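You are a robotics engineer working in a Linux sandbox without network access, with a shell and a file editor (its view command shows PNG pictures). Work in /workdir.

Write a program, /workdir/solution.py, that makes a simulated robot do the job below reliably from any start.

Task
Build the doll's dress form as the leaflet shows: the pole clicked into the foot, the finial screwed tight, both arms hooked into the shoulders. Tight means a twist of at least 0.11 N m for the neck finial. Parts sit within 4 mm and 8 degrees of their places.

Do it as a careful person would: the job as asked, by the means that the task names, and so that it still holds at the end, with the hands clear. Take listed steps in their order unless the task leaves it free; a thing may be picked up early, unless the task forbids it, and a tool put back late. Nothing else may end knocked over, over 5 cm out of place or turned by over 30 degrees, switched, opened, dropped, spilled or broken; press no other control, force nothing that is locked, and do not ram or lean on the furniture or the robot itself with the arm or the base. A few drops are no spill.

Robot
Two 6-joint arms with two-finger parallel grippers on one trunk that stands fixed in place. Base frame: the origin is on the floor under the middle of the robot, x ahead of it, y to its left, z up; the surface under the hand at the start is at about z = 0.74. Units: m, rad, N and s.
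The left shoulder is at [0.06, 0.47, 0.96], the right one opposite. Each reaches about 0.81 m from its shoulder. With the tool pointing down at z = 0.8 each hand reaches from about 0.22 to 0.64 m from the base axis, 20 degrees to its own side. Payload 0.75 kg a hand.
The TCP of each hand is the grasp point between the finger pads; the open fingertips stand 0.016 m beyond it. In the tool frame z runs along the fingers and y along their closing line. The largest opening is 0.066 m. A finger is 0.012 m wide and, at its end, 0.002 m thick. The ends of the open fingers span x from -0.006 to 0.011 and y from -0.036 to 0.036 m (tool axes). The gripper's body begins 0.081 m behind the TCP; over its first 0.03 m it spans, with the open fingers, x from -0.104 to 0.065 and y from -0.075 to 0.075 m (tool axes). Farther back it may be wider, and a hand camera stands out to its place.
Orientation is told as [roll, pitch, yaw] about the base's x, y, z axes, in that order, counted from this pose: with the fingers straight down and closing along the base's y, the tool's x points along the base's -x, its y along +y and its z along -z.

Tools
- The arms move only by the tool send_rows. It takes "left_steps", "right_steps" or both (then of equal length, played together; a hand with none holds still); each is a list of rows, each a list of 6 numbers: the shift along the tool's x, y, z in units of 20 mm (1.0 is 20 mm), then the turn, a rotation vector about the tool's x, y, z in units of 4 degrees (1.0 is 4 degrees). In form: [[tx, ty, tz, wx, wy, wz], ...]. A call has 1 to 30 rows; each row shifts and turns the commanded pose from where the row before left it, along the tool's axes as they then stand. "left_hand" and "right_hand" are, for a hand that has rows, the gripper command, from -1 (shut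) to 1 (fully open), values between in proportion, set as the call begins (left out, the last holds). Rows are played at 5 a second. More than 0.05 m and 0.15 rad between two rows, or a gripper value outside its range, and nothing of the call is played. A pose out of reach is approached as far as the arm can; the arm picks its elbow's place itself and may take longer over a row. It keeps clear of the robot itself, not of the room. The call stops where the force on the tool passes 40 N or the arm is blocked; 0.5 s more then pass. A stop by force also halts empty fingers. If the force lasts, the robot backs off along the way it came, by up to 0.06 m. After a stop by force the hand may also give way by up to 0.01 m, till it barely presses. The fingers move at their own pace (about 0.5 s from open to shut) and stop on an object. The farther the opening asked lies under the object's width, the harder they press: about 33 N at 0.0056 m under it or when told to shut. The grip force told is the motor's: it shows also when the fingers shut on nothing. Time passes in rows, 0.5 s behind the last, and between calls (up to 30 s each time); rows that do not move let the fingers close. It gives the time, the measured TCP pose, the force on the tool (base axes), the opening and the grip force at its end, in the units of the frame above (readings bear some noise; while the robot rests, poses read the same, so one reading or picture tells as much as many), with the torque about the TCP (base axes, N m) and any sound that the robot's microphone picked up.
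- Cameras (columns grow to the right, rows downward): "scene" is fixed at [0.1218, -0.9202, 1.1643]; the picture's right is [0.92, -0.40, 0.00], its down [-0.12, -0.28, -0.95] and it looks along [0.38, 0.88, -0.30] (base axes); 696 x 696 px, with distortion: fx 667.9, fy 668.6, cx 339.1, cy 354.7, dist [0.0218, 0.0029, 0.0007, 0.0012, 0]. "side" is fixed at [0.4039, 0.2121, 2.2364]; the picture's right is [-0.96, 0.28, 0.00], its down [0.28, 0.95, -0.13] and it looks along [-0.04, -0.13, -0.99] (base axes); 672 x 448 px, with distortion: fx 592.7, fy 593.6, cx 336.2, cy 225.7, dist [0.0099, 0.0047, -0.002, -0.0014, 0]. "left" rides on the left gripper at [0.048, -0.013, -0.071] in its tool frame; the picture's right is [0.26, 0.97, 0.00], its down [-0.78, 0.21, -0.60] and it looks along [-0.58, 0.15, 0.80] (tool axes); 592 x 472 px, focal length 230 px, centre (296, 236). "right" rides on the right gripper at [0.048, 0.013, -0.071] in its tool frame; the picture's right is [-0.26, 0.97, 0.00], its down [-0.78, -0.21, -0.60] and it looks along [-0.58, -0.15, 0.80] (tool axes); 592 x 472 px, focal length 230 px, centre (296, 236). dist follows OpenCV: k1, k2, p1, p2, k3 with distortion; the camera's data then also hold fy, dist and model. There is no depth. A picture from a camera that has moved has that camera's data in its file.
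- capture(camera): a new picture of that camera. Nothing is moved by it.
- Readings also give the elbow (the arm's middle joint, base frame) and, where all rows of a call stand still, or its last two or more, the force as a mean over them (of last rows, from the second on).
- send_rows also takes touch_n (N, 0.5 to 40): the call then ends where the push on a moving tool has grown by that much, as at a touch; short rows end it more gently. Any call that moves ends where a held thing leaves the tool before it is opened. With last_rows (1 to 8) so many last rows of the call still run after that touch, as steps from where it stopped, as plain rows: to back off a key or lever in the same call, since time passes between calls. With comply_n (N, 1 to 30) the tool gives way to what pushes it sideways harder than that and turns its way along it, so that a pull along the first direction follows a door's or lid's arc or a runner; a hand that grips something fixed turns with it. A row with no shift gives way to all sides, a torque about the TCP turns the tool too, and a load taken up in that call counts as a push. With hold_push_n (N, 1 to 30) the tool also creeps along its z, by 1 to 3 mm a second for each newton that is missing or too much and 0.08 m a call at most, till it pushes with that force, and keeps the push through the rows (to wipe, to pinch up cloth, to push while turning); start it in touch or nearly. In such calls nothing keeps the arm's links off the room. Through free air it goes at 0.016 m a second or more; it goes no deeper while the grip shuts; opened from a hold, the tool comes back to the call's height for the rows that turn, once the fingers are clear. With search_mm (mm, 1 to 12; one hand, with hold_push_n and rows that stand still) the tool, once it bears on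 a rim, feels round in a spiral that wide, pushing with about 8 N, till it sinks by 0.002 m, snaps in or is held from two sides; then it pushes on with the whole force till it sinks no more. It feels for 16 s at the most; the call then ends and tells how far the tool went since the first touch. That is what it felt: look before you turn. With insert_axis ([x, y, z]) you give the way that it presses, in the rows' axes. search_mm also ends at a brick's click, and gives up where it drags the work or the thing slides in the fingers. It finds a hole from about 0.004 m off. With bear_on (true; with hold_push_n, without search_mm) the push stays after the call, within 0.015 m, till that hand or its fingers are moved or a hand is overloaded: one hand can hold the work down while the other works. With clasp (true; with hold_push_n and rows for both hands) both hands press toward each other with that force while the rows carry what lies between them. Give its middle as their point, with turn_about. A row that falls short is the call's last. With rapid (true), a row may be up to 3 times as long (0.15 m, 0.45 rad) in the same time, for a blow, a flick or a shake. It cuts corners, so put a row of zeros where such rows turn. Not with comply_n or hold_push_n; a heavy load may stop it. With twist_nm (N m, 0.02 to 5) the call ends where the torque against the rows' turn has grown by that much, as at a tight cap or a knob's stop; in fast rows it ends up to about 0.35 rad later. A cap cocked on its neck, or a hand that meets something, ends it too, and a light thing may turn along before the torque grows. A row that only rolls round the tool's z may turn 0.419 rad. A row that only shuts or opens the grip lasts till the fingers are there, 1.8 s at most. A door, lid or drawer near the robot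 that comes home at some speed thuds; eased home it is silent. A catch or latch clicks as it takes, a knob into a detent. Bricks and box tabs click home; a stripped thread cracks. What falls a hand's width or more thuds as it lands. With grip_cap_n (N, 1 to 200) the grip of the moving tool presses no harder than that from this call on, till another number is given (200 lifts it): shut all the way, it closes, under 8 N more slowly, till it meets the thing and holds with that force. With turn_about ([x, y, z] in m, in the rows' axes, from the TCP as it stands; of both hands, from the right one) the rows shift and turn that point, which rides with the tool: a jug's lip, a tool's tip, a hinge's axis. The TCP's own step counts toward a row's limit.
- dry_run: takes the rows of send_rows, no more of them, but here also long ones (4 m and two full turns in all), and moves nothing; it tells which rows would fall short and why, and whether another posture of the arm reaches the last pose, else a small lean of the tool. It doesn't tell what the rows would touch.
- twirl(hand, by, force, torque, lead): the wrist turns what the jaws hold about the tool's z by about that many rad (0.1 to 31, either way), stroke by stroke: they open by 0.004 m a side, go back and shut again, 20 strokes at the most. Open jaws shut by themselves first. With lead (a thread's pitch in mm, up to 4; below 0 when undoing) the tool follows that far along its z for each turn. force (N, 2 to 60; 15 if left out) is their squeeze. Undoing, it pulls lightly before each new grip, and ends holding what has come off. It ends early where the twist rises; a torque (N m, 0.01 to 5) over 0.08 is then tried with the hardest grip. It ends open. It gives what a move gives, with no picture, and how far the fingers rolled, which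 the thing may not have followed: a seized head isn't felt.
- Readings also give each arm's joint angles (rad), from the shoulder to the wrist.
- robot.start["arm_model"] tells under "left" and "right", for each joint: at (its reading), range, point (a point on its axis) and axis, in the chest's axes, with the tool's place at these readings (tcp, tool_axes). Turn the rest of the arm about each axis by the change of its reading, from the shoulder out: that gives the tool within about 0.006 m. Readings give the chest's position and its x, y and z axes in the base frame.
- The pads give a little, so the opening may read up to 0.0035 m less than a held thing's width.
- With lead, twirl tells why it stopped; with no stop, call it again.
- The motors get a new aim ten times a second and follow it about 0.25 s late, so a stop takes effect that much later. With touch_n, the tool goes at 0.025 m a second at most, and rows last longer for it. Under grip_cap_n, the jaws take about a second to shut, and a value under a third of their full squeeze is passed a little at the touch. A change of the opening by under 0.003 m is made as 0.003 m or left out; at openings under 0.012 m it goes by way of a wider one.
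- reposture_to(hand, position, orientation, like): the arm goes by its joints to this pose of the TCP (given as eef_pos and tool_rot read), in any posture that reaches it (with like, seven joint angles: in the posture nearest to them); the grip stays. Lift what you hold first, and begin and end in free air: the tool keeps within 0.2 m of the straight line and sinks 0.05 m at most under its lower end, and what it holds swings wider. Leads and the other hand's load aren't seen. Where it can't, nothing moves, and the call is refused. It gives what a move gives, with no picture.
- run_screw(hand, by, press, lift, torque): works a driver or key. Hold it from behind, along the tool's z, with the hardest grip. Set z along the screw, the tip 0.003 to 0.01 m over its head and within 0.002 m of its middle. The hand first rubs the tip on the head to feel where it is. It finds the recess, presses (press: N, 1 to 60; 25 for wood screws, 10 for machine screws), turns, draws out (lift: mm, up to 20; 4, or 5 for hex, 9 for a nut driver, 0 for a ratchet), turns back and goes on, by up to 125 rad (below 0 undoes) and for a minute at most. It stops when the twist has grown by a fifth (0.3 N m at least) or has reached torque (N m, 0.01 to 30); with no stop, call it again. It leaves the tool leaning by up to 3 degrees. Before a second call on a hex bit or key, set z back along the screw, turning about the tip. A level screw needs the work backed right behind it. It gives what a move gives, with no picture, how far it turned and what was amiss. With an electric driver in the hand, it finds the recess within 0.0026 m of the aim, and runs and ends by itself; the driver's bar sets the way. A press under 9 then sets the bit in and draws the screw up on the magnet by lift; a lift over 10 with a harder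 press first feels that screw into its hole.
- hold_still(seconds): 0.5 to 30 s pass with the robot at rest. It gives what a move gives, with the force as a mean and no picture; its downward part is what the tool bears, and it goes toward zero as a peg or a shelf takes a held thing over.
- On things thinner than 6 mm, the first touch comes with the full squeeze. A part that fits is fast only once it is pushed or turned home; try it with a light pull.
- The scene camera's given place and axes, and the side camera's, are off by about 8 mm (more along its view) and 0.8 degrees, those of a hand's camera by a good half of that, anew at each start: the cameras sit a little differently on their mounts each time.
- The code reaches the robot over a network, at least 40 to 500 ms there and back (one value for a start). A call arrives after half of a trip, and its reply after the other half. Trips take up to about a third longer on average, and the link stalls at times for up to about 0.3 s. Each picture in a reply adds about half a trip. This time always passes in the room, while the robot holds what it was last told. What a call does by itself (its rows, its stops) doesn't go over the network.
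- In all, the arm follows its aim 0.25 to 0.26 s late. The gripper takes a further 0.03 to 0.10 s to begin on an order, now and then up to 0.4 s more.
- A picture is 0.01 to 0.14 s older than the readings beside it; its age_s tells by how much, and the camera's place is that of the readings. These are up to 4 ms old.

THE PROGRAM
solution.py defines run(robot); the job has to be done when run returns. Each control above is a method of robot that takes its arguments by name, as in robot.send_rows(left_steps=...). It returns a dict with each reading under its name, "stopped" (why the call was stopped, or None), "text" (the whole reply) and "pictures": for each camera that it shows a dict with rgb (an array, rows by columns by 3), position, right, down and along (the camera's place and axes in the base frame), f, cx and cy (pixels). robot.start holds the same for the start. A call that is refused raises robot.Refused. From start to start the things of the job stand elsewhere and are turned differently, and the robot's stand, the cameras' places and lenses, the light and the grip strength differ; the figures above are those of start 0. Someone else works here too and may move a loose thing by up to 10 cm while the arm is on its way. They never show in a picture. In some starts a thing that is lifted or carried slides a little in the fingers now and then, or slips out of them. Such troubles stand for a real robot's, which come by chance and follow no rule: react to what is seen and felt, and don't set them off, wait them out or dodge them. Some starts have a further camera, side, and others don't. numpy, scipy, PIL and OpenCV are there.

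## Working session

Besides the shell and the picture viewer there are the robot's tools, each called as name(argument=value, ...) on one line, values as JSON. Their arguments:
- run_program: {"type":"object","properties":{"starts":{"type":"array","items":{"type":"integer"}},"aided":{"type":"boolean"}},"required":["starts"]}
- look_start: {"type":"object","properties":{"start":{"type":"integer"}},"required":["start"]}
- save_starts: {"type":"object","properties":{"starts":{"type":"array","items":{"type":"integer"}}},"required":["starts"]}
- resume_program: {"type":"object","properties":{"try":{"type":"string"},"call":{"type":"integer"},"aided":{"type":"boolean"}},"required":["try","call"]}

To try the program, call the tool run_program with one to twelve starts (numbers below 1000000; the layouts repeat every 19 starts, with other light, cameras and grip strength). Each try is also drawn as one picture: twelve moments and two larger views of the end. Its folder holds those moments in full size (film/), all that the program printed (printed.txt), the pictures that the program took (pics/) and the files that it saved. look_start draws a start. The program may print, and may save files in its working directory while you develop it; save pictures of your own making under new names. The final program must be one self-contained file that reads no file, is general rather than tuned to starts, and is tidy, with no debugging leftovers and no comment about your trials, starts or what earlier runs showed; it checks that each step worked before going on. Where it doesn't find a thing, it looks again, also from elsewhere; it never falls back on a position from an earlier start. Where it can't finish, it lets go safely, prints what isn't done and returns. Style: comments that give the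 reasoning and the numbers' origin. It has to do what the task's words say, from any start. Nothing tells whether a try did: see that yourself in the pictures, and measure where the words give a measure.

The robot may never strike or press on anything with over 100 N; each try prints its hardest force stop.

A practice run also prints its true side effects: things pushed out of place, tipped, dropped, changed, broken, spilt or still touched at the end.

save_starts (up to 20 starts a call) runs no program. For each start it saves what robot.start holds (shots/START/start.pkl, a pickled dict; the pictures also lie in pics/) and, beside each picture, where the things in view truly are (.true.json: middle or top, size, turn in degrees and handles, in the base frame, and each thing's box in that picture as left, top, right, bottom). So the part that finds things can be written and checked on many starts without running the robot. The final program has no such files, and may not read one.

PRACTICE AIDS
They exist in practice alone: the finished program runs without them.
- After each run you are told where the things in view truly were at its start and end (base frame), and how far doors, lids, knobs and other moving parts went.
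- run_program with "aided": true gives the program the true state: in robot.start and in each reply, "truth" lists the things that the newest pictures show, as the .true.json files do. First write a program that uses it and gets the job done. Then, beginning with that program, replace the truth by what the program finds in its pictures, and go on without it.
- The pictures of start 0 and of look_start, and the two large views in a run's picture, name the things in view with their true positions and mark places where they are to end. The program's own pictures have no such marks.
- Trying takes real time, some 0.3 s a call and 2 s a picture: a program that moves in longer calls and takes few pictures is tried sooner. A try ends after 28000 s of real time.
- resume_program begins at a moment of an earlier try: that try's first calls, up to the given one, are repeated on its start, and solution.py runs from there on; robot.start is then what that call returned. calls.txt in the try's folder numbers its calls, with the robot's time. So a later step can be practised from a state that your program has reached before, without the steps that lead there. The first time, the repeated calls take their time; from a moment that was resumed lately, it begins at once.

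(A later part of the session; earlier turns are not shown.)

```bash
cd /workdir/dev; cat src/f_wchart.py src/g_move.py
```

```text
# ---------------------------------------------------------------------------
# Finding things

TRAY, RIM = TABLE + 0.005, TABLE + 0.012       # the trays' floors and rims
STILL = 1e-6                                   # the spread of what a fit is to leave alone
CELL, CELLS = 0.004, (170, 365, 13)            # the space over the bench is charted in cubes
SPACE = (0.1, -0.64, TABLE + 0.008) + CELL * np.moveaxis(np.indices(CELLS), 0, -1)


def tally(views, points):
    votes = sum(view.votes(points.reshape(-1, 3)) for view in views)
    return dict(zip(COLOURS, votes.T.reshape(-1, *points.shape[:-1])))


def patches(mask, least):
    """The mask's patches that are at least so many cells wide, each filled out to its convex outline."""
    mask = cv2.morphologyEx(mask.astype(np.uint8), cv2.MORPH_OPEN, np.ones((least, least)))
    outlines = cv2.findContours(mask, cv2.RETR_EXTERNAL, cv2.CHAIN_APPROX_SIMPLE)[0]
    return cv2.fillPoly(0 * mask, [cv2.convexHull(outline) for outline in outlines], 1) > 0


def shrunk(mask, cells):
    return cv2.erode(mask.astype(np.uint8), np.ones((2 * cells + 1,) * 2)) > 0


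class Furnishing:
    """What stays put: the `area` where parts may lie, the `floor` there, `points` to keep off and the `wall`."""

    def __init__(self, views):
        ground = SPACE[:, :, 0]
        votes = tally(views, ground)
        total = sum(votes.values()) + 0.3
        mat = patches(votes["mat"] > 0.6 * total, 5)
        if mat.mean() < 0.1:
            raise Stuck("the cutting mat is not to be seen")
        mat = cv2.fillConvexPoly(mat.astype(np.uint8), cv2.convexHull(cv2.findNonZero(mat.astype(np.uint8))), 1) > 0
        paper = patches(mat & (votes["white"] > 0.35 * total), 6)
        trays = patches(mat & ~paper & (votes["mat"] < 0.5 * total), 40)
        self.area = shrunk(mat, 3) & shrunk(~paper, 4)
        self.floor = np.where(trays, TRAY, TABLE)
        points = [ground[trays & ~shrunk(trays, 1)] * (1, 1, 0) + RIM * Z]
        for y in np.nonzero(paper.any(0))[0][::3]:       # the leaflet is 0.265 m high and leans back by 20 degrees
            points.append(ground[paper[:, y].argmax(), y] + np.outer(np.arange(0, 0.27, 0.012), Z + 0.36 * X))
        # A wall rises behind the border at the mat's left end. Sewing things lie beyond its right end.
        right, self.wall = ground[mat][:, 1].min(), ground[mat][:, 1].max() + 0.01
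        points += [ground[::4, 0] * (1, 0, 0) + (0, right - 0.02, TABLE + z) for z in (0.02, 0.05, 0.08)]
        self.points = np.concatenate(points)

    def bears(self, point):
        return self.area[tuple(np.clip(np.rint((point[:2] - SPACE[0, 0, 0, :2]) / CELL).astype(int), 0, np.array(CELLS[:2]) - 1))]


def resting(part, up):
    """The part's pose on a floor at z = 0 with this side up and its middle over the origin."""
    axis = np.cross(up, Z)
    T = pose(R=rot(np.arccos(up[2]) * (unit(axis) if norm(axis) else X)))
    return moved(T, -apply(T, part.middle) * (1, 1, 0) - apply(T, part.shape.points)[:, 2].min() * Z)


def likely_poses(part, up, filled, furnishing):
    """The few poses in which the part best fills the cells of its colour and leaves none around it."""
    cells = np.argwhere(furnishing.area & (filled[:, :, :5].max(2) > 0.25))
    low, high = part.shape.points.min(0), part.shape.points.max(0)
    probes = np.random.default_rng(0).uniform(low - 9 * MM, high + 9 * MM, (6000, 3))
    depth = distance(part.shape.solids, probes)
    inside, around = probes[depth < -1 * MM][:150], probes[(depth > 3 * MM) & (depth < 9 * MM)][:200]
    span = 360 if abs(up[2]) < 0.9 else 180 if part.period == 180 else 1
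    strides, found = np.array([CELLS[1] * CELLS[2], CELLS[2], 1]), []
    for yaw in np.arange(0, span, min(15, 0.8 / norm(high - low))):      # steps that move its ends by 7 mm at most
        T, score = pose(R=rot(yaw * DEG * Z)) @ resting(part, up), 0
        for sign, probes in ((1, inside), (-1, around)):
            steps = np.rint((apply(T, probes) + (TRAY - SPACE[0, 0, 0, 2]) * Z) / CELL).astype(int)
            steps = steps[(steps[:, 2] >= 0) & (steps[:, 2] < CELLS[2])]
            score = score + sign * filled.take((cells @ strides[:2])[:, None] + steps @ strides, mode="clip").mean(1)
        found += [(score[k], yaw, cells[k], T) for k in np.argsort(-score)[:150]]
    found.sort(key=lambda f: -f[0])
    best = []
    for score, yaw, cell, T in found:
        if len(best) == 7 or score < max(0.05, 0.4 * found[0][0]):
            break
        # Which way round a long thing lies is left to its edges to tell.
        if all(norm(cell - near) * CELL > 0.025 or span == 360 and abs(wrap(yaw - other, 360)) > 90
               for other, near, _ in best):
            best.append((yaw, cell, T))
    return [moved(T, np.r_[SPACE[x, y, 0, :2], furnishing.floor[x, y]]) for _, (x, y), T in best]


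def fit_resting(part, T, views, shift, turn, solids, rough=False):
    """Fit a part that lies on the bench; a `rough` pose may be off in height and lean as well."""
    up, lying = np.abs(T[2, :3]) > 0.7, abs(T[2, 2]) < 0.9
    lean = np.array([2.5, 2.5, 5]) * DEG * (1 if rough else 0.4) if lying else STILL
    spread = np.r_[np.where(up, (3 if rough else 1) * MM, shift * np.r_[1, 1, 1 + rough]), np.where(up, turn, lean)]
    T, support = fit(part.shape, T, views, spread, part.middle, solids=solids)
    if part.period == 90 and T[2, 2] > 0.9:
        T, support = fit(part.shape, squared(part, T, views), views, spread / 3, part.middle, solids=solids)
    return T, support


def find(parts, views, furnishing, solids):
    """Give each part the pose that the views bear out best, or None. `solids` are the things known already."""
    votes = tally(views, SPACE)
    # A cell is empty if a view sees mat or tray through it, and else of the colour that the views see there.
    doubt = 3 * (votes["mat"] + votes["tray"]) + 0.5
    free = np.repeat(furnishing.area[..., None], CELLS[2], 2)

    def take(taken):
        free[free] = np.concatenate([distance(taken, chunk) for chunk in np.array_split(SPACE[free], 100)]) > 3 * MM

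    free &= sum(votes[part.colour] for part in parts) > 0.1 * doubt
    if len(solids):
        take(solids)
    for part in sorted(parts, key=lambda part: -part.width):
        filled = free * votes[part.colour] / (votes[part.colour] + doubt)
        fits = [fit_resting(part, T, views, 3 * MM, 5 * DEG, solids, rough=True)
                for up in part.ups for T in likely_poses(part, up, filled, furnishing)]
        part.pose, support = max(fits, key=lambda f: f[1], default=(None, 0))
        if support < 0.5:
            part.pose = None
        else:
            take(carried(part.pose, part.shape.solids))
            solids = np.r_[solids, carried(part.pose, part.shape.solids)]


# ---------------------------------------------------------------------------
# Moving the hands

OPEN = 0.066


def line(arm, start, goal, pace):
    """Joint angles along a straight way, or None if it leaves the arm's reach."""
    step = offset(start, goal)
    n = int(max(norm(step[:3]) / pace, norm(step[3:]) / (4 * pace))) + 1
    path = [arm.ik(moved(start, k * step[:3], k * step[3:])) for k in np.arange(1, n + 1) / n]
    return None if any(q is None for q in path) else path


def arc(arm, start, goal, pace):
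    """Joint angles straight from one posture to another, easing off and in."""
    a, b = arm.ik(start), arm.ik(goal)
    n = int(1.3 * max(norm(goal[:3, 3] - start[:3, 3]) / pace, np.abs(b - a).max() / (4 * pace))) + 1
    t = np.arange(1, n + 1) / n
    return list(a + np.outer(t - np.sin(2 * np.pi * t) / (4 * np.pi), b - a))


def backed(T, distance):
    return moved(T, -distance * T[:3, 2])


class Body:
    """Both arms, moved in terms of where their tools truly are."""

    def __init__(self, robot):
        self.robot = robot
        self.left, self.right = self.arms = [Arm(name, robot.start) for name in ("left", "right")]
        self.calibration = Calibration(self.arms)
        self.reply, self.sounds, self.stopped = robot.start, "", ""
        for arm in self.arms:
            self.regain(arm)

    def other(self, arm):
        return self.left if arm is self.right else self.right

    def hear(self, reply):
        self.reply = reply
        self.sounds += str(reply.get("heard", ""))
        for arm in self.arms:
            arm.read(reply)

    def picture(self, arm):
        return self.robot.capture(camera=arm.name)["pictures"][arm.name]

    def look(self, arm):
        """A new view, placed by the arm's own readings: their error then cancels for what that arm does."""
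        return View(self.picture(arm), arm.tool @ arm.mount, arm, self.arms)

    def send(self, arm, commands, gap=None, **options):
        """Lead the commanded pose through `commands`. False if the robot stopped on the way."""
        rows, poses, T = [], [], arm.command
        for goal in commands:
            step = offset(T, goal)
            roll = np.abs(np.r_[step[:3], np.cross(step[3:], T[:3, 2])]).max() < 1e-8
            n = int(max(norm(step[:3]) / 0.048, norm(step[3:]) / (0.41 if roll else 0.145))) + 1     # a row's limits
            for _ in range(n):
                rows.append((np.r_[step[:3] @ T[:3, :3] / 0.02, step[3:] @ T[:3, :3] / (4 * DEG)] / n).round(6).tolist())
                T = moved(T, step[:3] / n, step[3:] / n)
                poses.append(T)
        if gap is not None:
            options[arm.name + "_hand"] = float(np.clip(2 * gap / OPEN - 1, -1, 1))
        for i in range(0, len(rows), 30):
            self.hear(self.robot.send_rows(**{arm.name + "_steps": rows[i:i + 30]}, **options))
            arm.command, self.stopped = poses[:i + 30][-1], self.reply["stopped"] or ""
            if self.stopped:
                self.regain(arm)
            for hand in self.arms:
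                if hand.held and hand.gap < 0.3 * hand.held.width:
                    raise Lost("the %s slipped out of the fingers" % hand.release().name)
            if self.stopped:
                return False
        return True

    def regain(self, arm):
        """Rows count from the commanded pose, which is unknown at the start and after a stop; name it anew."""
        T = arm.lead(arm.q)
        M = T[:3, :3] @ DOWN
        angles = [np.arctan2(M[2, 1], M[2, 2]), -np.arcsin(M[2, 0]), np.arctan2(M[1, 0], M[0, 0])]
        try:
            self.hear(self.robot.reposture_to(hand=arm.name, position=T[:3, 3].tolist(),
                                              orientation=[float(a) for a in angles],
                                              like=np.insert(arm.q, 2, 0).tolist()))
        except self.robot.Refused:
            T = arm.fk(arm.q)
        arm.command = T

    def follow(self, arm, path, free=True, **options):
        """Take the joints along `path`, each one's command leading by its friction."""
        commands, way, mark = [], np.zeros(6), arm.q + arm.bias
        for q in path:
            going = np.abs(q - mark) > 1e-3
            way, mark = np.where(going, np.sign(q - mark), way), np.where(going, q, mark)
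            commands.append(arm.lead(q - arm.bias, way))
        # Shoulder and elbow would creep on under their lead, so most of it is taken off once they are there.
        rest = arm.lead(path[-1] - arm.bias, way * (1, 0.3, 0.3, 1, 1, 1))
        done = self.send(arm, commands + [commands[-1]] * 2 + [rest], **options)
        if free and not done:
            raise Stuck("the %s hand was stopped on its way" % arm.name)
        if free:
            arm.droop = np.clip(0.9 * arm.droop + 0.3 * (path[-1] - arm.bias - arm.q) * np.abs(way), -0.01, 0.01)
        return done

    def press(self, arm, force, point):
        """Change the command so that a point of the tool, which bears on something, pushes with this force."""
        torque = arm.jacobian(arm.q, point)[:3].T @ (force + arm.force)
        return self.send(arm, [arm.fk(arm.ik(arm.command) + 0.7 * torque / arm.STIFFNESS)] * 2)

    def glide(self, arm, goal, pace=0.02, **options):
        path = line(arm, arm.tool, goal, pace)
        if path is None:
            raise Stuck("a pose is out of reach")
        return self.follow(arm, path, **options)

    def trim(self, arm, goal, point=np.zeros(3), across=0.8 * MM, up=2.5 * MM, turn=1 * DEG, tries=5):
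        """Bring a point of the tool to its place at `goal` within these tolerances."""
        for left in range(tries, -1, -1):
            miss = offset(arm.tool @ pose(point), goal @ pose(point))
            if norm(miss[:2]) < across and abs(miss[2]) < up and norm(miss[3:]) < turn:
                return True
            if left:
                # The shoulder sticks most and does little but lift, so it stays out while the height will do.
                used = [0, 2, 3, 4, 5] if abs(miss[2]) < up else list(range(6))
                weight = 1 / np.r_[across, across, 2 * up, [turn] * 3]
                q = arm.q + arm.bias
                q[used] += np.linalg.lstsq(arm.jacobian(q, point)[:, used] * weight[:, None], miss * weight)[0]
                self.follow(arm, [q])
        return False

    def grip(self, arm, gap, force=200):
        self.send(arm, [arm.command] * (2 if force == 200 else 5), gap, grip_cap_n=force)

    def roll(self, arm, angle, step=0.4, **options):
        """Turn the last joint alone, which keeps the tool's axis exactly where it is."""
        turns = np.linspace(0, angle, 2 + int(abs(angle) / step))[1:]
        return self.send(arm, [arm.command @ pose(R=rot(a * Z)) for a in turns], **options)
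```

```bash
cd /workdir/dev; cat src/h_room.py src/i_search.py src/j_hand.py
```

```text
# ---------------------------------------------------------------------------
# The bench: what lies where, and ways through it

FOREARM = 0.045           # half the thickness of forearm and wrist


class Bench(Body):
    def __init__(self, robot):
        super().__init__(robot)
        self.parts = kit()
        self.foot, self.pole, *self.blocks, self.finial = self.parts[:-2]
        self.waist, self.shoulder, self.doll_arms = self.blocks[3], self.blocks[6], self.parts[-2:]
        self.built = {self.foot: np.eye(4)}              # the form so far, in the foot's frame
        self.furnishing = None

    def home(self, arm):
        return hand_pose((0.33, -0.3 * arm.side, 0.98), 25 * DEG * arm.side, 15 * DEG)

    def place_of(self, part):
        if part in self.built:
            return None if self.foot.pose is None else self.foot.pose @ self.built[part]
        return next((arm.tool @ part.pose for arm in self.arms if arm.held is part), part.pose)

    def things(self, but=()):
        return [(part, T) for part in self.parts if part not in but and (T := self.place_of(part)) is not None]

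    def solids(self, but=()):
        return np.concatenate([NO_SOLIDS] + [carried(T, part.shape.solids) for part, T in self.things(but)])

    def obstacles(self, but=()):
        """Points on all that the hands must keep off."""
        fixed = self.furnishing.points if self.furnishing else np.zeros((0, 3))
        return np.concatenate([apply(T, part.shape.points) for part, T in self.things(but)] + [fixed])

    def arm_points(self, arm, T):
        elbow, wrist = arm.frames(arm.ik(T))[1][2:4]
        forearm = np.linspace(elbow, wrist, 10)[:, None] + FOREARM * np.r_[np.eye(3), -np.eye(3)]
        return np.r_[apply(T, hand_shape(round(arm.gap / MM)).points), forearm.reshape(-1, 3)]

    def clearance(self, arm, poses, points, gap, load=None, tips=True, floor=True):
        """The least room that an arm, with a `load` (shape, pose in the tool), has at these poses.

        The fingers are known and placed best, so their room counts threefold.
        """
        shape = hand_shape(round(gap / MM), tips)
        if load:
            shape = Shape(parts=[(shape, np.eye(4)), load])
        room, wall = 0.1, self.furnishing.wall if self.furnishing else np.inf
        for T in poses:
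            if arm.ik(T) is None:
                return -1.0
            own, near = apply(T, shape.points), apply(inv(T), points)
            near = near[((near > shape.points.min(0) - abs(room)) & (near < shape.points.max(0) + abs(room))).all(1)]
            elbow, wrist = arm.frames(arm.ik(T))[1][2:4]
            share = np.clip((points - elbow) @ (wrist - elbow) / arm.lengths[1] ** 2, 0, 1)
            room = min(room, own[:, 2].min() - TRAY * floor, wall - max(own[:, 1].max(), wrist[1] + FOREARM),
                       np.maximum(own[:, 0] - 0.18, own[:, 2] - 0.84).min(),         # the robot's own stand
                       np.linalg.norm(points - elbow - np.outer(share, wrist - elbow), axis=1).min(initial=1) - FOREARM,
                       distance(shape.solids[6:], near).min(initial=1),
                       3 * distance(shape.solids[:6], near).min(initial=1))
        return room

    def travel(self, arm, goal, gap=None, may_ask=True):
        """Go to a pose through free air, by way of poses above and behind its ends if need be.

        With `may_ask`, the other hand is sent out of the way where it hinders.
        """
        if arm.ik(goal) is None:
            raise Stuck("a pose is out of reach")
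        other, start = self.other(arm), arm.tool
        load = arm.held and (arm.held.shape, arm.held.pose)
        if may_ask and self.clearance(arm, [goal], self.arm_points(other, other.tool), OPEN, load, floor=False) < 0.02:
            self.park(other)
        points = np.r_[self.obstacles([arm.held]), self.arm_points(other, other.tool)]

        def room(poses):
            return self.clearance(arm, poses, points, max(arm.gap, gap or 0), load)

        def ways_out(T):
            return [[]] + [[via] for via in (moved(T, 0.06 * Z), backed(T, 0.07), backed(moved(T, 0.07 * Z), 0.08),
                                             moved(T, 0.08 * level(arm.outward(T[:3, 3]) + np.pi)))
                           if arm.ease(via) > 0 and room([via]) > 0.015]

        need, best = min(0.02, 0.8 * room([start]), 0.8 * room([goal])), (-np.inf, None)
        routes = [[start] + a + middle + b + [goal] for middle in ([], [self.home(arm)])
                  for a in ways_out(start) for b in ways_out(goal)]
        for route in sorted(routes, key=len):
            legs = list(zip(route, route[1:]))
            least = room([arm.fk(q) for leg in legs for q in arc(arm, *leg, 0.025)])
            best = max(best, (least, legs), key=lambda b: b[0])
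            if least >= need:
                break
        if best[0] < 0.5 * need and may_ask:
            self.park(other)
            return self.travel(arm, goal, gap, False)
        if best[0] < min(need, 0.003):
            raise Stuck("no free way for the %s hand" % arm.name)
        return self.follow(arm, [q for leg in best[1] for q in arc(arm, *leg, 0.04)], gap=gap)

    def park(self, arm):
        if apart(arm.tool, self.home(arm)) > 0.02:
            self.travel(arm, self.home(arm), may_ask=False)

    def aimed(self, arm, target, azimuth, elevation, reach):
        """The pose from which the camera sees `target` clear above the fingertips."""
        T = hand_pose((0, 0, 0), azimuth, 75 * DEG - elevation)
        sight = level(azimuth) * np.cos(elevation) - Z * np.sin(elevation)
        return moved(T, target - reach * sight - (T @ arm.mount)[:3, 3])

    def watch(self, arm, target, elevation, azimuth=None, reach=0.16, busy=(), anew=False):
        """Bring this hand's camera to bear on a point, out of the way of the other hand at the poses `busy`.

        With `anew` it looks from another side than it does now.
        """
        if arm.held:
            raise Stuck("the %s hand is not free" % arm.name)
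        other = self.other(arm)
        points = np.concatenate([self.obstacles()] + [self.arm_points(other, T) for T in [other.tool, *busy]])
        azimuth = arm.outward(target) if azimuth is None else azimuth
        options = sorted(itertools.product((0, -20, 20, -40, 40, -60, 60), (0, 15, -15, 30), (0, 2, 4, 7, 11)),
                         key=lambda o: abs(o[0]) / 10 + abs(o[1]) / 5 + o[2])
        for turn, rise, further in options:
            T = self.aimed(arm, target, azimuth + turn * DEG, elevation + rise * DEG, reach + further * 0.01)
            if anew and T[:3, 1] @ arm.tool[:3, 1] > np.cos(35 * DEG):
                continue
            if arm.ease(T) > 0.1 and self.clearance(arm, [T], points, OPEN) > 0.025:
                if apart(arm.tool, T) > 0.015 or arm.gap < 0.06:
                    self.travel(arm, T, OPEN, may_ask=False)
                return
        raise Stuck("no place to look from")


# ---------------------------------------------------------------------------
# Keeping track of the parts

# Poses (x, y, z, azimuth, tilt) from which the left hand, and mirrored the right, sees its half of the bench.
# They also bend the wrist in different ways, which the calibration needs.
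SURVEY = [(.44, .22, .98, 10, 0), (.42, .38, .95, 20, -20), (.3, .45, .92, 10, 25), (.24, .3, .99, 0, -5),
          (.33, .16, .9, -70, 20), (.4, .16, .9, -40, -15)]


class Watcher(Bench):
    def survey(self):
        """Look the whole bench over with both hands, and find all that is not built in yet."""
        shots = []
        if not self.furnishing:
            shots = [(arm, self.robot.start["pictures"][arm.name], self.robot.start) for arm in self.arms]
            for arm, picture, _ in shots:
                self.calibration.locate(arm, picture)
        for arm in self.arms:
            for x, y, z, azimuth, tilt in SURVEY:
                T = hand_pose((x, -y * arm.side, z), -azimuth * DEG * arm.side, tilt * DEG)
                if self.clearance(arm, [T], self.obstacles(), OPEN) > 0.03:
                    self.travel(arm, T, OPEN)
                    shots.append((arm, self.picture(arm), self.reply))
                    self.calibration.locate(arm, shots[-1][1])
            self.park(arm)
        now, views = self.reply, []
        for arm, picture, then in shots:                 # once more, now that the calibration has settled
            self.hear(then)
            views.append(View(picture, self.calibration.locate(arm, picture), arm, self.arms))
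        self.hear(now)
        if min(map(self.calibration.count, self.arms)) < 5:
            raise Stuck("the mat's ruling is not to be seen")
        self.furnishing = self.furnishing or Furnishing(views)
        self.spot([part for part in self.parts if part not in self.built or self.pole not in self.built], views)

    def spot(self, parts, views):
        find(parts, views, self.furnishing, self.solids(parts))

    def search(self, part):
        """Find a loose part again: around its last place, and failing that all over the bench."""
        if part.pose is not None:
            place, views = apply(part.pose, part.middle) * (1, 1, 0) + TRAY * Z, []
            arm = min(self.arms, key=lambda arm: norm(place - arm.shoulder))
            self.park(self.other(arm))
            for turn, elevation in ((-35, 60), (0, 80), (35, 60)):
                with contextlib.suppress(Stuck):
                    self.watch(arm, place, elevation * DEG, arm.outward(place) + turn * DEG, 0.26)
                    views.append(self.look(arm))
            part.pose = None
            if len(views) > 1:
                self.spot([part], views)
        if part.pose is None:
            self.survey()
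        if part.pose is None:
            raise Stuck("the %s is nowhere to be seen" % part.name)

    def refit(self, part, views):
        """Better the pose of a part that lies on the bench."""
        T, support = fit_resting(part, part.pose, views, 3 * MM, 4 * DEG, self.solids([part]))
        if support < 0.5:
            raise Lost("the %s has moved" % part.name)
        part.pose = T

    def refit_form(self, views, shift=1.5 * MM, turn=STILL, turns=(0,), datum=None):
        """Better the pose of the form, by all of it or by one part, trying it turned by each of `turns`."""
        parts, fits = [datum] if datum else list(self.built), []
        shape = Shape(parts=[(part.shape, self.built[part]) for part in parts])
        if all(part.period != 180 for part in parts):    # only the oval blocks show how it is turned
            turn, turns = STILL, (0,)
        for wide in shift, 3 * shift:
            fits += [fit(shape, moved(self.foot.pose, turn=a * Z), views, [wide, wide, 1 * MM, STILL, STILL, turn],
                         solids=self.solids(parts)) for a in turns]
            T, support = max(fits, key=lambda f: f[1])
            if support > 0.45:
                break
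        if support < 0.35:
            raise Lost("the form has moved")
        self.foot.pose = T

    def seated(self, part, seat, views):
        """Whether the views show the part at this place of the form, within the task's 4 mm and 8 degrees."""
        T = self.foot.pose @ seat
        # Its lower edge is left out, since the top of the block below would pass for it.
        seen, support = fit(part.shape.above(1 * MM), T, views, [1.5 * MM] * 3 + [1.5 * DEG] * 2 + [3 * DEG],
                            part.middle, solids=self.solids([part]))
        miss = offset(T @ pose(part.middle), seen @ pose(part.middle))
        return support > 0.4 and norm(miss[:3]) < 4 * MM and norm(miss[3:]) < 8 * DEG


# ---------------------------------------------------------------------------
# Taking parts up and letting them go

PAD, TIPS = 9 * MM, 16.5 * MM      # so far beyond the TCP the pads bear and the fingers end
HOVER = 0.06 * Z


# A way for a part: its poses as it comes in and as it is let go, how good that is (0 to 1), and its seat in the form.
Way = collections.namedtuple("Way", "entry end merit seat", defaults=(1, None))
# Its worth is the least ease of the arm on that way, less for want of room, for a wide swing and by the way's merit.
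Plan = collections.namedtuple("Plan", "worth arm grasp way gap", defaults=(0, None, None, None, None))
POOR, GOOD = 0.06, 0.15


def grasps(part, place):
    """Poses of the tool, in the part's frame, in which it can take the part lying at that place."""
    floor = apply(place, part.shape.points)[:, 2].min()
    body = hand_shape(round(part.width / MM)).solids[6:]
    for azimuth, tilt in itertools.product(part.sides, range(0, 91, 5)):
        T = backed(hand_pose(part.grip_point, azimuth * DEG, tilt * DEG), PAD) @ pose(R=rot(part.flip * Z))
        lowest = apply(place @ T, FINGER[-1])[:, 2].min()
        T = moved(T, max(0, floor + 1.5 * MM - lowest) * place[2, :3])           # the tips stay above the floor
        if (place @ T)[2, 2] < -0.2 and distance(body, apply(inv(T), part.shape.points)).min() > 0.015:
            yield T


class Handler(Watcher):
    def opening(self, part):
        return min(OPEN, part.width + 0.02)

    def plan(self, part, place, ways):
        """The best hand, grasp and way for a part that lies at this place."""
        options, best = [], Plan()
        for arm, grasp in itertools.product(self.arms, list(grasps(part, place))):
            T = place @ grasp
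            ease = min(arm.ease(T), arm.ease(moved(T, HOVER)), 0.5)
            for way in ways if ease > 0 else ():
                least = min(ease, arm.ease(way.entry @ grasp), arm.ease(way.end @ grasp))
                if least > 0:
                    swing = np.abs(arm.ik(T) - arm.ik(way.entry @ grasp)).max()
                    options.append(Plan(way.merit * least / (1 + swing ** 2 / 10), arm, grasp, way))
        points = self.obstacles([part])
        for worth, arm, grasp, way, _ in sorted(options, key=lambda plan: -plan.worth):
            if worth <= best.worth:
                break
            # The fingers open less where little room is. They are wedges, so grazing a rim does no harm.
            near = apply(inv(place @ grasp), points[np.linalg.norm(points - place[:3, 3], axis=1) < 0.25])
            for gap in self.opening(part), part.width + 7 * MM:
                tips = distance(hand_shape(round(gap / MM)).solids[:6], near).min(initial=1)
                if tips > 10 * MM:
                    break
            worth *= min(1, (tips + 6 * MM) / 0.012)
            taking = [moved(place @ grasp, k * HOVER) for k in (0, 0.5)]
            giving = [moved(way.entry @ grasp, k * (way.end - way.entry)[:3, 3]) for k in (1, 0.6, 0.3, 0)]
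            for poses, width in (giving, part.width + 6 * MM), (taking, gap):
                if worth > best.worth:
                    worth *= min(1, self.clearance(arm, poses, points, width, tips=False) / 0.012)
            if worth > best.worth:
                best = Plan(worth, arm, grasp, way, gap)
        return best

    def free_places(self, part, like):
        """Poses, in no order, in which the part could lie on the bench as it does at `like`, with room around it."""
        random, cells = np.random.default_rng(0), np.argwhere(self.furnishing.area)
        points, up = self.obstacles([part]), max(part.ups, key=lambda up: up @ like[2, :3])
        for x, y in random.permutation(cells)[:1500]:
            T = pose(SPACE[x, y, 0] * (1, 1, 0) + self.furnishing.floor[x, y] * Z, rot(random.uniform(0, 2 * np.pi) * Z))
            T = T @ resting(part, up)
            if (any(0.3 < norm(T[:3, 3] - arm.shoulder) < 0.6 for arm in self.arms)
                    and all(map(self.furnishing.bears, apply(T, part.shape.points[::5])))
                    and distance(part.shape.solids, apply(inv(T), points)).min() > 0.015):
                yield T

    def prepare(self, part, ways):
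        """Plan a part's way. Where it lies ill for that, it is first laid down elsewhere."""
        direct = self.plan(part, part.pose, ways)
        if direct.worth > POOR:
            return direct
        worth, first = 1.5 * direct.worth, None
        for T in itertools.islice(self.free_places(part, part.pose), 80):
            onward = self.plan(part, T, ways)
            if onward.worth > worth:
                there = self.plan(part, part.pose, [Way(moved(T, HOVER), T)])
                if there.worth > worth:
                    worth, first = min(onward.worth, there.worth), there
            if worth > GOOD:
                break
        if first:
            self.pick(part, first)
            self.put(first.arm, first.way.end)
            direct = self.plan(part, part.pose, ways)
        if not direct.worth:
            raise Stuck("no hand can bring the %s to its place" % part.name)
        return direct

    def pick(self, part, plan):
        arm, grasp = plan.arm, plan.grasp
        self.travel(arm, moved(part.pose @ grasp, HOVER), plan.gap)
        self.refit(part, [self.look(arm)])               # someone may have moved it meanwhile
        goal = part.pose @ grasp
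        for gap in plan.gap, part.width + 4 * MM:        # a finger that lands on a rim may pass it closer in
            self.glide(arm, moved(goal, HOVER * 0.6), gap=gap)
            self.trim(arm, moved(goal, HOVER * 0.6), across=1 * MM, up=5 * MM, turn=2 * DEG)
            self.glide(arm, moved(goal, 3 * MM * Z), 0.012, free=False)
            if (arm.tool - goal)[2, 3] < 7 * MM:
                break
        else:
            raise Lost("the fingers do not get round the %s" % part.name)
        self.trim(arm, goal, across=1 * MM, up=1 * MM)
        self.grip(arm, 0)
        if abs(arm.gap + 2 * MM - part.width) > 4 * MM:  # the pads give by about 2 mm
            raise Lost("the %s was missed" % part.name)
        arm.held, part.rest, part.pose = part, part.pose, inv(arm.tool) @ part.pose
        self.glide(arm, moved(goal, HOVER), 0.015)

    def let_go(self, arm, gap=None):
        part = arm.release()
        self.grip(arm, gap or self.opening(part))

    def put(self, arm, place):
        """Lay a held part on the bench."""
        part = arm.held
        self.travel(arm, moved(place, HOVER) @ inv(part.pose))
        part.pose, _ = self.refit_held(arm, [self.look(arm)], 1)
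        self.glide(arm, moved(place, 4 * MM * Z) @ inv(part.pose), 0.012)
        self.glide(arm, place @ inv(part.pose), 0.004, free=False)
        self.let_go(arm)
        part.pose = pose(np.r_[part.pose[:2, 3], place[2, 3]], place[:3, :3])
        self.glide(arm, moved(arm.tool, HOVER), 0.015)

    def put_back(self, arm):
        """Lay a held part where it came from, or else anywhere that the hand can set it as it holds it."""
        part, points = arm.held, self.obstacles([arm.held])
        for T in itertools.chain([part.rest], self.free_places(part, part.rest)):
            poses = [moved(T, k * HOVER) @ inv(part.pose) for k in (0, 1)]
            if min(map(arm.ease, poses)) > 0.03 and self.clearance(arm, poses, points, arm.gap, tips=False) > 5 * MM:
                return self.put(arm, T)
        raise Stuck("there is no place to put the %s down" % part.name)

    def refit_held(self, arm, views, slack):
        """Better the pose of a held part. It can slide along the pads and swing about their closing line."""
        part = arm.held
        closing = np.abs(part.pose[1, :3]) ** 2
        spread = slack * np.r_[2 - closing, 1.5 + 2 * closing] * np.repeat([MM, DEG], 3)
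        return fit(part.shape, part.pose, views, spread, part.grip_point, arm, self.solids([part]))

    def compare(self, arm, datum=None, step_aside=None):
        """See a held part and the form from both hands, and better where each is against the other.

        `step_aside` takes the other hand to a second place to look from, which tells depth.
        """
        own, far, part = self.look(arm), [self.look(self.other(arm))], arm.held
        part.pose, support = max((self.refit_held(arm, [own], slack) for slack in (1, 2, 4)), key=lambda f: f[1])
        if support < 0.4:
            raise Lost("the %s has shifted in the fingers" % part.name)
        if step_aside:
            with contextlib.suppress(Stuck):
                step_aside()
                far.append(self.look(self.other(arm)))
        # The arms' readings disagree by a few millimetres, so the far views are set right by the part itself.
        place = arm.tool @ part.pose
        seen, _ = fit(part.shape, place, far, [2 * MM] * 3 + [STILL] * 3, solids=self.solids([part]))
        for view in far:
            view.camera = moved(view.camera, (place - seen)[:3, 3])
        part.pose, _ = self.refit_held(arm, [own] + far, 0.7)
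        self.refit_form([own] + far, turn=2 * DEG if datum else STILL, datum=datum)
```

```bash
cd /workdir/dev; cat src/k_job.py
```

```text
# ---------------------------------------------------------------------------
# The job. Heights are over the foot's underside.

POLE_SEAT = 0.009                          # the pole's end, once it has clicked
COLLAR = 0.032                             # the collar's top, on which the blocks stack
TIP = POLE_SEAT + 0.2575                   # the top of the pole's stud
BASE, BALL, ABOVE = 0.005, 0.0223, 0.05    # heights of the pads over the finial's underside
AJAR = 0.044                               # fingers so far open pass the finial's base
TIGHT = 0.11                               # N m, from the task
WORK_SPOT = np.array([0.34, 0.07])         # both hands reach the form's top here, the left one from above
STROKE, SHORT = 5.4, 0.45                  # rad: the last joint's travel less a margin, and a short stroke
PITCH = 1 * MM                             # of the stud's thread
SLOT, STRAP = 0.0261, 0.112                # a slot from the pole; the hook's underside in a doll arm's frame
# Let go, a doll arm swings in about its slot's edge till the tab's play is used up.
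SWING = nudged(np.eye(4), np.r_[0, 0, 0, -5 * DEG * Y], np.array([0.033, 0, STRAP]))
ASIDE = [(0, 0), (0, 0), (0, 2), (0, -2), (2, 0), (-2, 0), (0, 0)]      # after two misses the aim is varied


class Job(Handler):
    def __init__(self, robot):
        super().__init__(robot)
        self.fast = set()                                # the pole once it has clicked, the finial once it is tight
        self.doubted = None                              # the part of a step that did not end well
        self.look_on = None                              # takes the free hand to where it sees a part go in

    def place(self, seat, height=0.0):
        """A place in the form, raised by `height`, in the base frame."""
        return moved(self.foot.pose @ seat, height * Z)

    def bring(self, arm, height):
        """The tool's pose that holds its part so high over that part's seat."""
        return self.place(arm.held.seat, height) @ inv(arm.held.pose)

    def fetch(self, part, seats, entry, sight, drops=(0,)):
        """Take a part and bring it to the offset `entry` from one of its `seats`, with the other hand looking on.

        `sight` tells for that hand the point, elevation, azimuth and distance of its look.
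        The part is let go `drops` above its seat, the lower the better.
        """
        plan = self.prepare(part, [Way(self.place(seat) @ pose(entry), self.place(seat, drop), 1 / (1 + 40 * drop), seat)
                                   for seat in seats for drop in drops])
        arm, helper, part.seat = plan.arm, self.other(plan.arm), plan.way.seat
        self.pick(part, plan)
        self.travel(arm, plan.way.entry @ inv(part.pose))
        self.look_on = functools.partial(self.watch, helper, *sight(helper),
                                         busy=[plan.way.entry @ plan.grasp, plan.way.end @ plan.grasp])
        self.look_on()
        return arm, (plan.way.end - self.place(part.seat))[2, 3]

    def enter(self, arm, rim, depth, play, datum=None):
        """Lower a held part over or into what it meets at `rim` above its seat, till it is `depth` past that.

        `play` is how well it has to be aimed, and `datum` the part of the form that counts, if not all of it.
        """
        part = arm.held
        for misses, aside in enumerate(ASIDE):
            self.glide(arm, self.bring(arm, rim + 0.007), 0.008)
            # A hand that holds a block sees the form too, and with the other hand's view that tells depth.
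            plain = part in self.blocks + [self.finial] and not misses
            self.compare(arm, datum, None if plain else functools.partial(self.look_on, anew=True))
            shift = play * self.place(part.seat)[:3, :2] @ aside
            self.trim(arm, moved(self.bring(arm, rim + 0.004), shift), apply(part.pose, part.end), play, tries=7)
            for past in sorted({4 * MM, depth}):         # a miss shows after 4 mm, before it presses hard
                self.glide(arm, moved(self.bring(arm, rim - past - 0.005), shift), 0.005, free=False)
                if datum:                                # a hook's lever would hide a miss from the readings
                    self.compare(arm, datum)
                if apply(inv(self.place(part.seat)) @ arm.tool @ part.pose, part.end)[2] - part.end[2] > rim - past:
                    break
            else:
                return
            self.glide(arm, moved(arm.tool, 0.008 * Z), 0.006, free=False)
        raise Stuck("the %s does not go in" % part.name)

    def leave(self, arm, gap=None):
        """Let a part go, draw back and see that it sits."""
        part = arm.held
        self.let_go(arm, gap)
        self.glide(arm, backed(arm.tool, 0.06), 0.015)
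        if not self.seated(part, part.seat, [self.look(hand) for hand in self.arms]):
            raise Lost("the %s is not in its place" % part.name)
        self.built[part] = part.seat

    def stand_pole(self, pole):
        # The foot looks the same from four sides. Its x is taken across the robot, so the form will face it.
        self.foot.pose = max((self.foot.pose @ turn for turn in self.foot.turns), key=lambda T: T[1, 0])
        rim = self.foot.height - POLE_SEAT
        arm, _ = self.fetch(pole, [moved(turn, POLE_SEAT * Z) for turn in pole.turns], (rim + 0.03) * Z,
                            lambda helper: (apply(self.foot.pose, 0.04 * Z), 30 * DEG, None, 0.16))
        self.enter(arm, rim, 0.008, 0.7 * MM)
        self.glide(arm, self.bring(arm, 0), 0.004, free=False)
        self.let_go(arm)
        self.built[pole] = pose(POLE_SEAT * Z)

    def click_pole(self, pole):
        """Press the pole home with a grip just over its collar, where a push cannot cock it."""
        holds = [(arm, backed(self.foot.pose @ turn @ hand_pose(0.05 * Z, 0, 60 * DEG), PAD))
                 for arm in self.arms for turn in pole.turns]
        arm, hold = max(holds, key=lambda h: min(h[0].ease(h[1]), 0.4) - apart(h[0].tool, h[1]))
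        if apart(arm.tool, hold) > 0.15:
            self.travel(arm, backed(hold, 0.04), self.opening(pole))
        self.glide(arm, hold)
        self.trim(arm, hold, across=1 * MM)
        self.grip(arm, 0)
        if not 0.5 * pole.width < arm.gap < 1.2 * pole.width:
            raise Lost("the pole was missed")
        relaxed = arm.command
        for push in (6, 10, 14, 18, 21, 24, 27, 30, 32, 32):      # up to 24 N are needed, and friction takes some
            if "snap" in self.sounds or not self.press(arm, -push * Z, PAD * Z):
                break
        self.send(arm, [relaxed] * 3)
        if "snap" not in self.sounds:
            raise Stuck("the pole did not click")
        self.fast.add(pole)
        self.draw_near(arm)

    def draw_near(self, arm):
        """Slide the foot, by its pole, as close to the work spot as the things around it allow."""
        here, radius = self.foot.pose[:2, 3], self.foot.shape.points[:, 0].max()
        points = self.obstacles([self.foot, self.pole])[:, :2]

        def room(spot):
            return np.linalg.norm(np.linspace(here, spot, 8)[:, None] - points, axis=2).min() - radius

        spots = here + 0.005 * np.array(list(itertools.product(range(-44, 5), range(-20, 21))))
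        spot = next(spot for spot in sorted(spots, key=lambda spot: norm(spot - WORK_SPOT))
                    if self.furnishing.bears(spot - (0.6 * radius, 0)) and room(spot) >= min(0.012, room(here))
                    or norm(spot - here) < MM)
        start = arm.tool
        goal = moved(start, np.r_[spot - here, 0])
        self.park(self.other(arm))
        self.glide(arm, goal, 0.008, free=False)
        lag = (goal - arm.tool)[:3, 3] * (1, 1, 0)       # the foot's friction holds the soft arm back
        self.glide(arm, moved(goal, 0.8 * lag), 0.008, free=False)
        self.glide(arm, moved(start, (arm.tool - start)[:3, 3] * (1, 1, 0)), free=False)
        step = offset(start, arm.tool)
        self.foot.pose = moved(self.foot.pose, step[:3] * (1, 1, 0), step[5] * Z)
        self.grip(arm, 0.04)
        self.glide(arm, backed(arm.tool, 0.06))
        self.refit_form([self.look(arm)], 3 * MM)

    def top_sight(self, helper):
        return apply(self.foot.pose, (TIP + 0.01) * Z), 15 * DEG, helper.side * 35 * DEG, 0.15

    def seat_of(self, part):
        below = self.blocks[:self.parts.index(part) - 2]
        return pose((COLLAR + sum(block.height for block in below)) * Z)

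    def thread(self, block):
        rim = TIP - self.seat_of(block)[2, 3]
        arm, drop = self.fetch(block, [self.seat_of(block) @ turn for turn in block.turns], (rim + 0.025) * Z,
                               self.top_sight, (0, 0.012, 0.024, 0.036))
        # The stud is 13.5 mm long and the chamfer under it 4 mm; below these the square pole is in the hole.
        self.enter(arm, rim, 0.02, 0.8 * MM)
        self.glide(arm, self.bring(arm, drop), 0.01, free=False)
        self.leave(arm)

    def cap(self, finial):
        """Set the finial on the stud, where it rests 6 mm above the neck."""
        start = moved(self.seat_of(finial), 0.006 * Z)
        rim = TIP - start[2, 3]
        arm, _ = self.fetch(finial, [start @ turn for turn in finial.turns[::2]], (rim + 0.025) * Z, self.top_sight)
        self.enter(arm, rim, 0.004, 0.6 * MM)
        self.leave(arm)

    def over_finial(self, height):
        """The left hand's pose with its pads so high over the finial's base, and a whole stroke ahead."""
        q = self.left.ik(hand_pose(apply(self.place_of(self.finial), (height + PAD) * Z), 0, 0))
        if q is None:
            raise Stuck("the finial is out of reach")
        return self.left.fk(np.r_[q[:5], STROKE / 2 + self.left.bias[5]])

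    def reach_finial(self, height):
        self.travel(self.left, self.over_finial(ABOVE), AJAR, may_ask=False)
        self.refit_form([self.look(self.left)])
        self.glide(self.left, self.over_finial(height), 0.008)

    def take_finial(self, height, width, force=200):
        self.trim(self.left, self.over_finial(height), PAD * Z, across=0.8 * MM, up=1.5 * MM, turn=2 * DEG, tries=3)
        self.grip(self.left, 0, force)
        if abs(self.left.gap + 2 * MM - width) > 4 * MM:
            raise Lost("the finial was missed")

    def pin_foot(self):
        """Hold the form down with the right hand's fingertips on its foot. A grip on a block would twist that
        block on the pole, and wedge the stack so that the finial felt tight too soon."""
        right, points, gap = self.right, self.obstacles([self.foot]), 0.05
        holds = [backed(hand_pose(apply(self.foot.pose, 0.012 * Z) - 0.045 * level(azimuth), azimuth, tilt), TIPS)
                 for azimuth in np.arange(30, 131, 10) * DEG for tilt in np.arange(40, 51, 5) * DEG]
        hold = max(holds, key=lambda T: min(right.ease(T) / 10, self.clearance(right, [T], points, gap, tips=False)))
        self.travel(right, backed(moved(hold, 0.015 * Z), 0.04), gap)
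        self.glide(right, moved(hold, 0.008 * Z), 0.01)
        self.trim(right, moved(hold, 0.008 * Z), across=1.5 * MM, turn=2 * DEG)
        self.glide(right, moved(hold, -0.002 * Z), 0.004, free=False)
        bend = right.jacobian(right.q, TIPS * Z)[:3].T @ (-12 * Z) / right.STIFFNESS
        self.follow(right, [right.q + right.bias + k * bend for k in (0.3, 0.6, 1)], free=False)

    def tighten(self, finial):
        """Screw the finial down by its ball, with the left hand.

        It runs free for six turns and stiffly for half a turn more. Pads at 30 N then slip at 0.25 N m,
        twice what is asked, which spares the thread. A slipping ball rolls out of the fingers,
        so the strokes are short once it is stiff.
        """
        left, right = self.arms
        self.pin_foot()
        self.reach_finial(BALL)
        home, idle, stiff, twist = self.seat_of(finial)[2, 3], [0], 0, 0
        for _ in range(36):
            self.take_finial(BALL, 0.0214, 30)
            before = left.q[5]
            free = twist < 0.05 and self.roll(left, STROKE - SHORT, 0.3, twist_nm=0.12)
            self.roll(left, SHORT, 0.15)
            reading = self.reply["left_torque"][2]
            twist = reading - np.median(idle)
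            if free:
                idle.append(reading)                     # what the wrist's own friction reads as
            elif twist > TIGHT:
                stiff += SHORT
            self.built[finial] = pose(max(home, self.built[finial][2, 3] - PITCH * (before - left.q[5]) / (2 * np.pi)) * Z)
            self.grip(left, AJAR)
            if stiff > np.pi:
                break
            self.roll(left, left.ik(left.command)[5] - STROKE / 2)
        else:
            raise Stuck("the finial does not get tight")
        self.glide(left, self.over_finial(ABOVE))
        self.glide(right, moved(right.tool, 0.012 * Z), 0.006, free=False)
        self.glide(right, backed(right.tool, 0.05))
        self.watch(right, *self.top_sight(right))
        views = [self.look(left), self.look(right)]
        self.refit_form(views, turn=2 * DEG)
        if not self.seated(finial, self.seat_of(finial), views):
            raise Stuck("the finial is not down on the neck")
        self.built[finial] = self.seat_of(finial)
        self.fast.add(finial)

    def turn_left(self, seat, facing):
        """How far the form has to turn clockwise till a doll arm's seat lies toward `facing`."""
        return (heading(-self.place(seat)[:3, 0]) - facing + 12 * DEG) % (2 * np.pi) - 12 * DEG

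    def turn_form(self, seat, facing):
        """Turn the form by the finial's base, the way that tightens it, with its weight taken off the mat."""
        left = self.left
        for _ in range(6):
            angle = min(self.turn_left(seat, facing), STROKE)
            if angle < 12 * DEG:
                return
            self.park(self.right)
            self.reach_finial(BASE)
            self.take_finial(BASE, self.finial.width)
            start = left.tool[:3, 3]
            self.glide(left, moved(left.tool, 0.01 * Z), 0.004, free=False)      # the arm sags by half of that
            self.roll(left, angle, 0.12)
            self.glide(left, pose(start, left.tool[:3, :3]), 0.003, free=False)
            self.grip(left, AJAR)
            self.glide(left, moved(left.tool, (ABOVE - BASE) * Z))
            self.watch(left, apply(self.foot.pose, 0.235 * Z), 45 * DEG, -85 * DEG, 0.14)
            self.refit_form([self.look(left)], 3 * MM, 5 * DEG, np.arange(-angle, 10 * DEG, 12 * DEG)[:15])
        raise Stuck("the form does not turn")

    def hook(self, part):
        """Hook a doll arm in. It lies on its side, so the form is turned till the right hand can serve it as it is."""
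        shoulder, facing = self.built[self.shoulder], 0 if part.pose[2, 1] > 0 else np.pi
        seats = [shoulder @ turn @ pose((-SLOT - part.end[0], 0, self.shoulder.height - STRAP))
                 for turn in self.shoulder.turns]
        taken = [self.built[other] for other in self.doll_arms if other in self.built]
        seat = min((S for S in seats if all(apart(S, T) > 0.1 for T in taken)), key=lambda S: self.turn_left(S, facing))
        self.turn_form(seat, facing)
        rim = STRAP - part.end[2]
        arm, _ = self.fetch(part, [seat], (-0.02, 0, rim + 0.01),
                            lambda helper: (apply(self.place(seat, rim), part.end), 45 * DEG, -85 * DEG, 0.12))
        self.compare(arm, self.shoulder)                 # one finger is to pass between the arm and the chest
        self.enter(arm, rim, 0.004, 0.4 * MM, self.shoulder)
        self.glide(arm, self.bring(arm, 0.001), 0.004, free=False)
        part.seat = seat @ SWING
        self.leave(arm, part.width + 15 * MM)            # wide enough that the finger doesn't drag it askew

    def steps_left(self):
        """What is still to do, in the leaflet's order."""
        steps = ([(self.stand_pole, self.pole, self.built), (self.click_pole, self.pole, self.fast)]
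                 + [(self.thread, block, self.built) for block in self.blocks]
                 + [(self.cap, self.finial, self.built), (self.tighten, self.finial, self.fast)]
                 + [(self.hook, part, self.built) for part in self.doll_arms])
        return [(step, part) for step, part, done in steps if part not in done]

    def free_hands(self):
        """Put back what is held, open the fingers and draw both hands away."""
        for arm in sorted(self.arms, key=lambda arm: -arm.tool[2, 3]):
            with contextlib.suppress(Stuck):
                if arm.held:
                    self.put_back(arm)
                self.grip(arm, min(OPEN, arm.gap + 0.02))
                if self.clearance(arm, [arm.tool], self.obstacles(), arm.gap) < 0.03:
                    self.glide(arm, backed(arm.tool, 0.05), 0.015)
        for arm in self.arms:
            with contextlib.suppress(Stuck):
                self.park(arm)

    def take_stock(self):
        """See where the form stands, and which of its loose parts truly sit in it."""
        if self.pole not in self.built:
            return self.search(self.foot)
        views = []
        for arm in self.arms:                            # from further off than anyone would move the form
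            self.watch(arm, apply(self.foot.pose, 0.13 * Z), 25 * DEG, reach=0.28)
            views.append(self.look(arm))
        top = max(self.built, key=self.parts.index)
        doubtful = [part for part in self.built if part in (top, *self.doll_arms) and part not in self.fast]
        for part in doubtful:
            part.seat = self.built.pop(part)
        try:
            self.refit_form(views, 4 * MM, 4 * DEG, np.array([0, -12, 12]) * DEG)
        except Lost:
            self.find_form(views)
        for part in doubtful + [part for _, part in self.steps_left()[len(doubtful):][:1]]:
            if part.seat is not None and part not in self.built and self.seated(part, part.seat, views):
                self.built[part] = part.seat

    def find_form(self, views):
        before = self.foot.pose
        self.spot([self.foot], views)
        self.foot.pose, found = before, self.foot.pose
        if found is None:
            raise Stuck("the form is nowhere to be seen")
        self.foot.pose = pose(found[:3, 3], before[:3, :3])
        self.refit_form(views, 3 * MM, 5 * DEG, np.array([0, -12, 12, -24, 24, -36, 36]) * DEG)

    def build(self):
        self.survey()
        for _ in range(10):
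            try:
                if self.foot.pose is None:
                    self.search(self.foot)
                while self.steps_left():
                    step, part = self.steps_left()[0]
                    if part not in self.built and (part.pose is None or part is self.doubted):
                        self.search(part)
                    self.doubted = part
                    step(part)
                    self.doubted = None
                self.free_hands()
                self.take_stock()
                if not self.steps_left():
                    return
            except Stuck as trouble:
                print("Trouble: %s." % trouble)
                self.free_hands()
                self.take_stock()


def run(robot):
    job = Job(robot)
    try:
        job.build()
    except (Stuck, robot.Refused) as trouble:
        print("Giving up: %s." % trouble)
    job.free_hands()
    for step, part in job.steps_left():
        print("Not done: %s (%s)." % (step.__name__.replace("_", " "), part.name))
```

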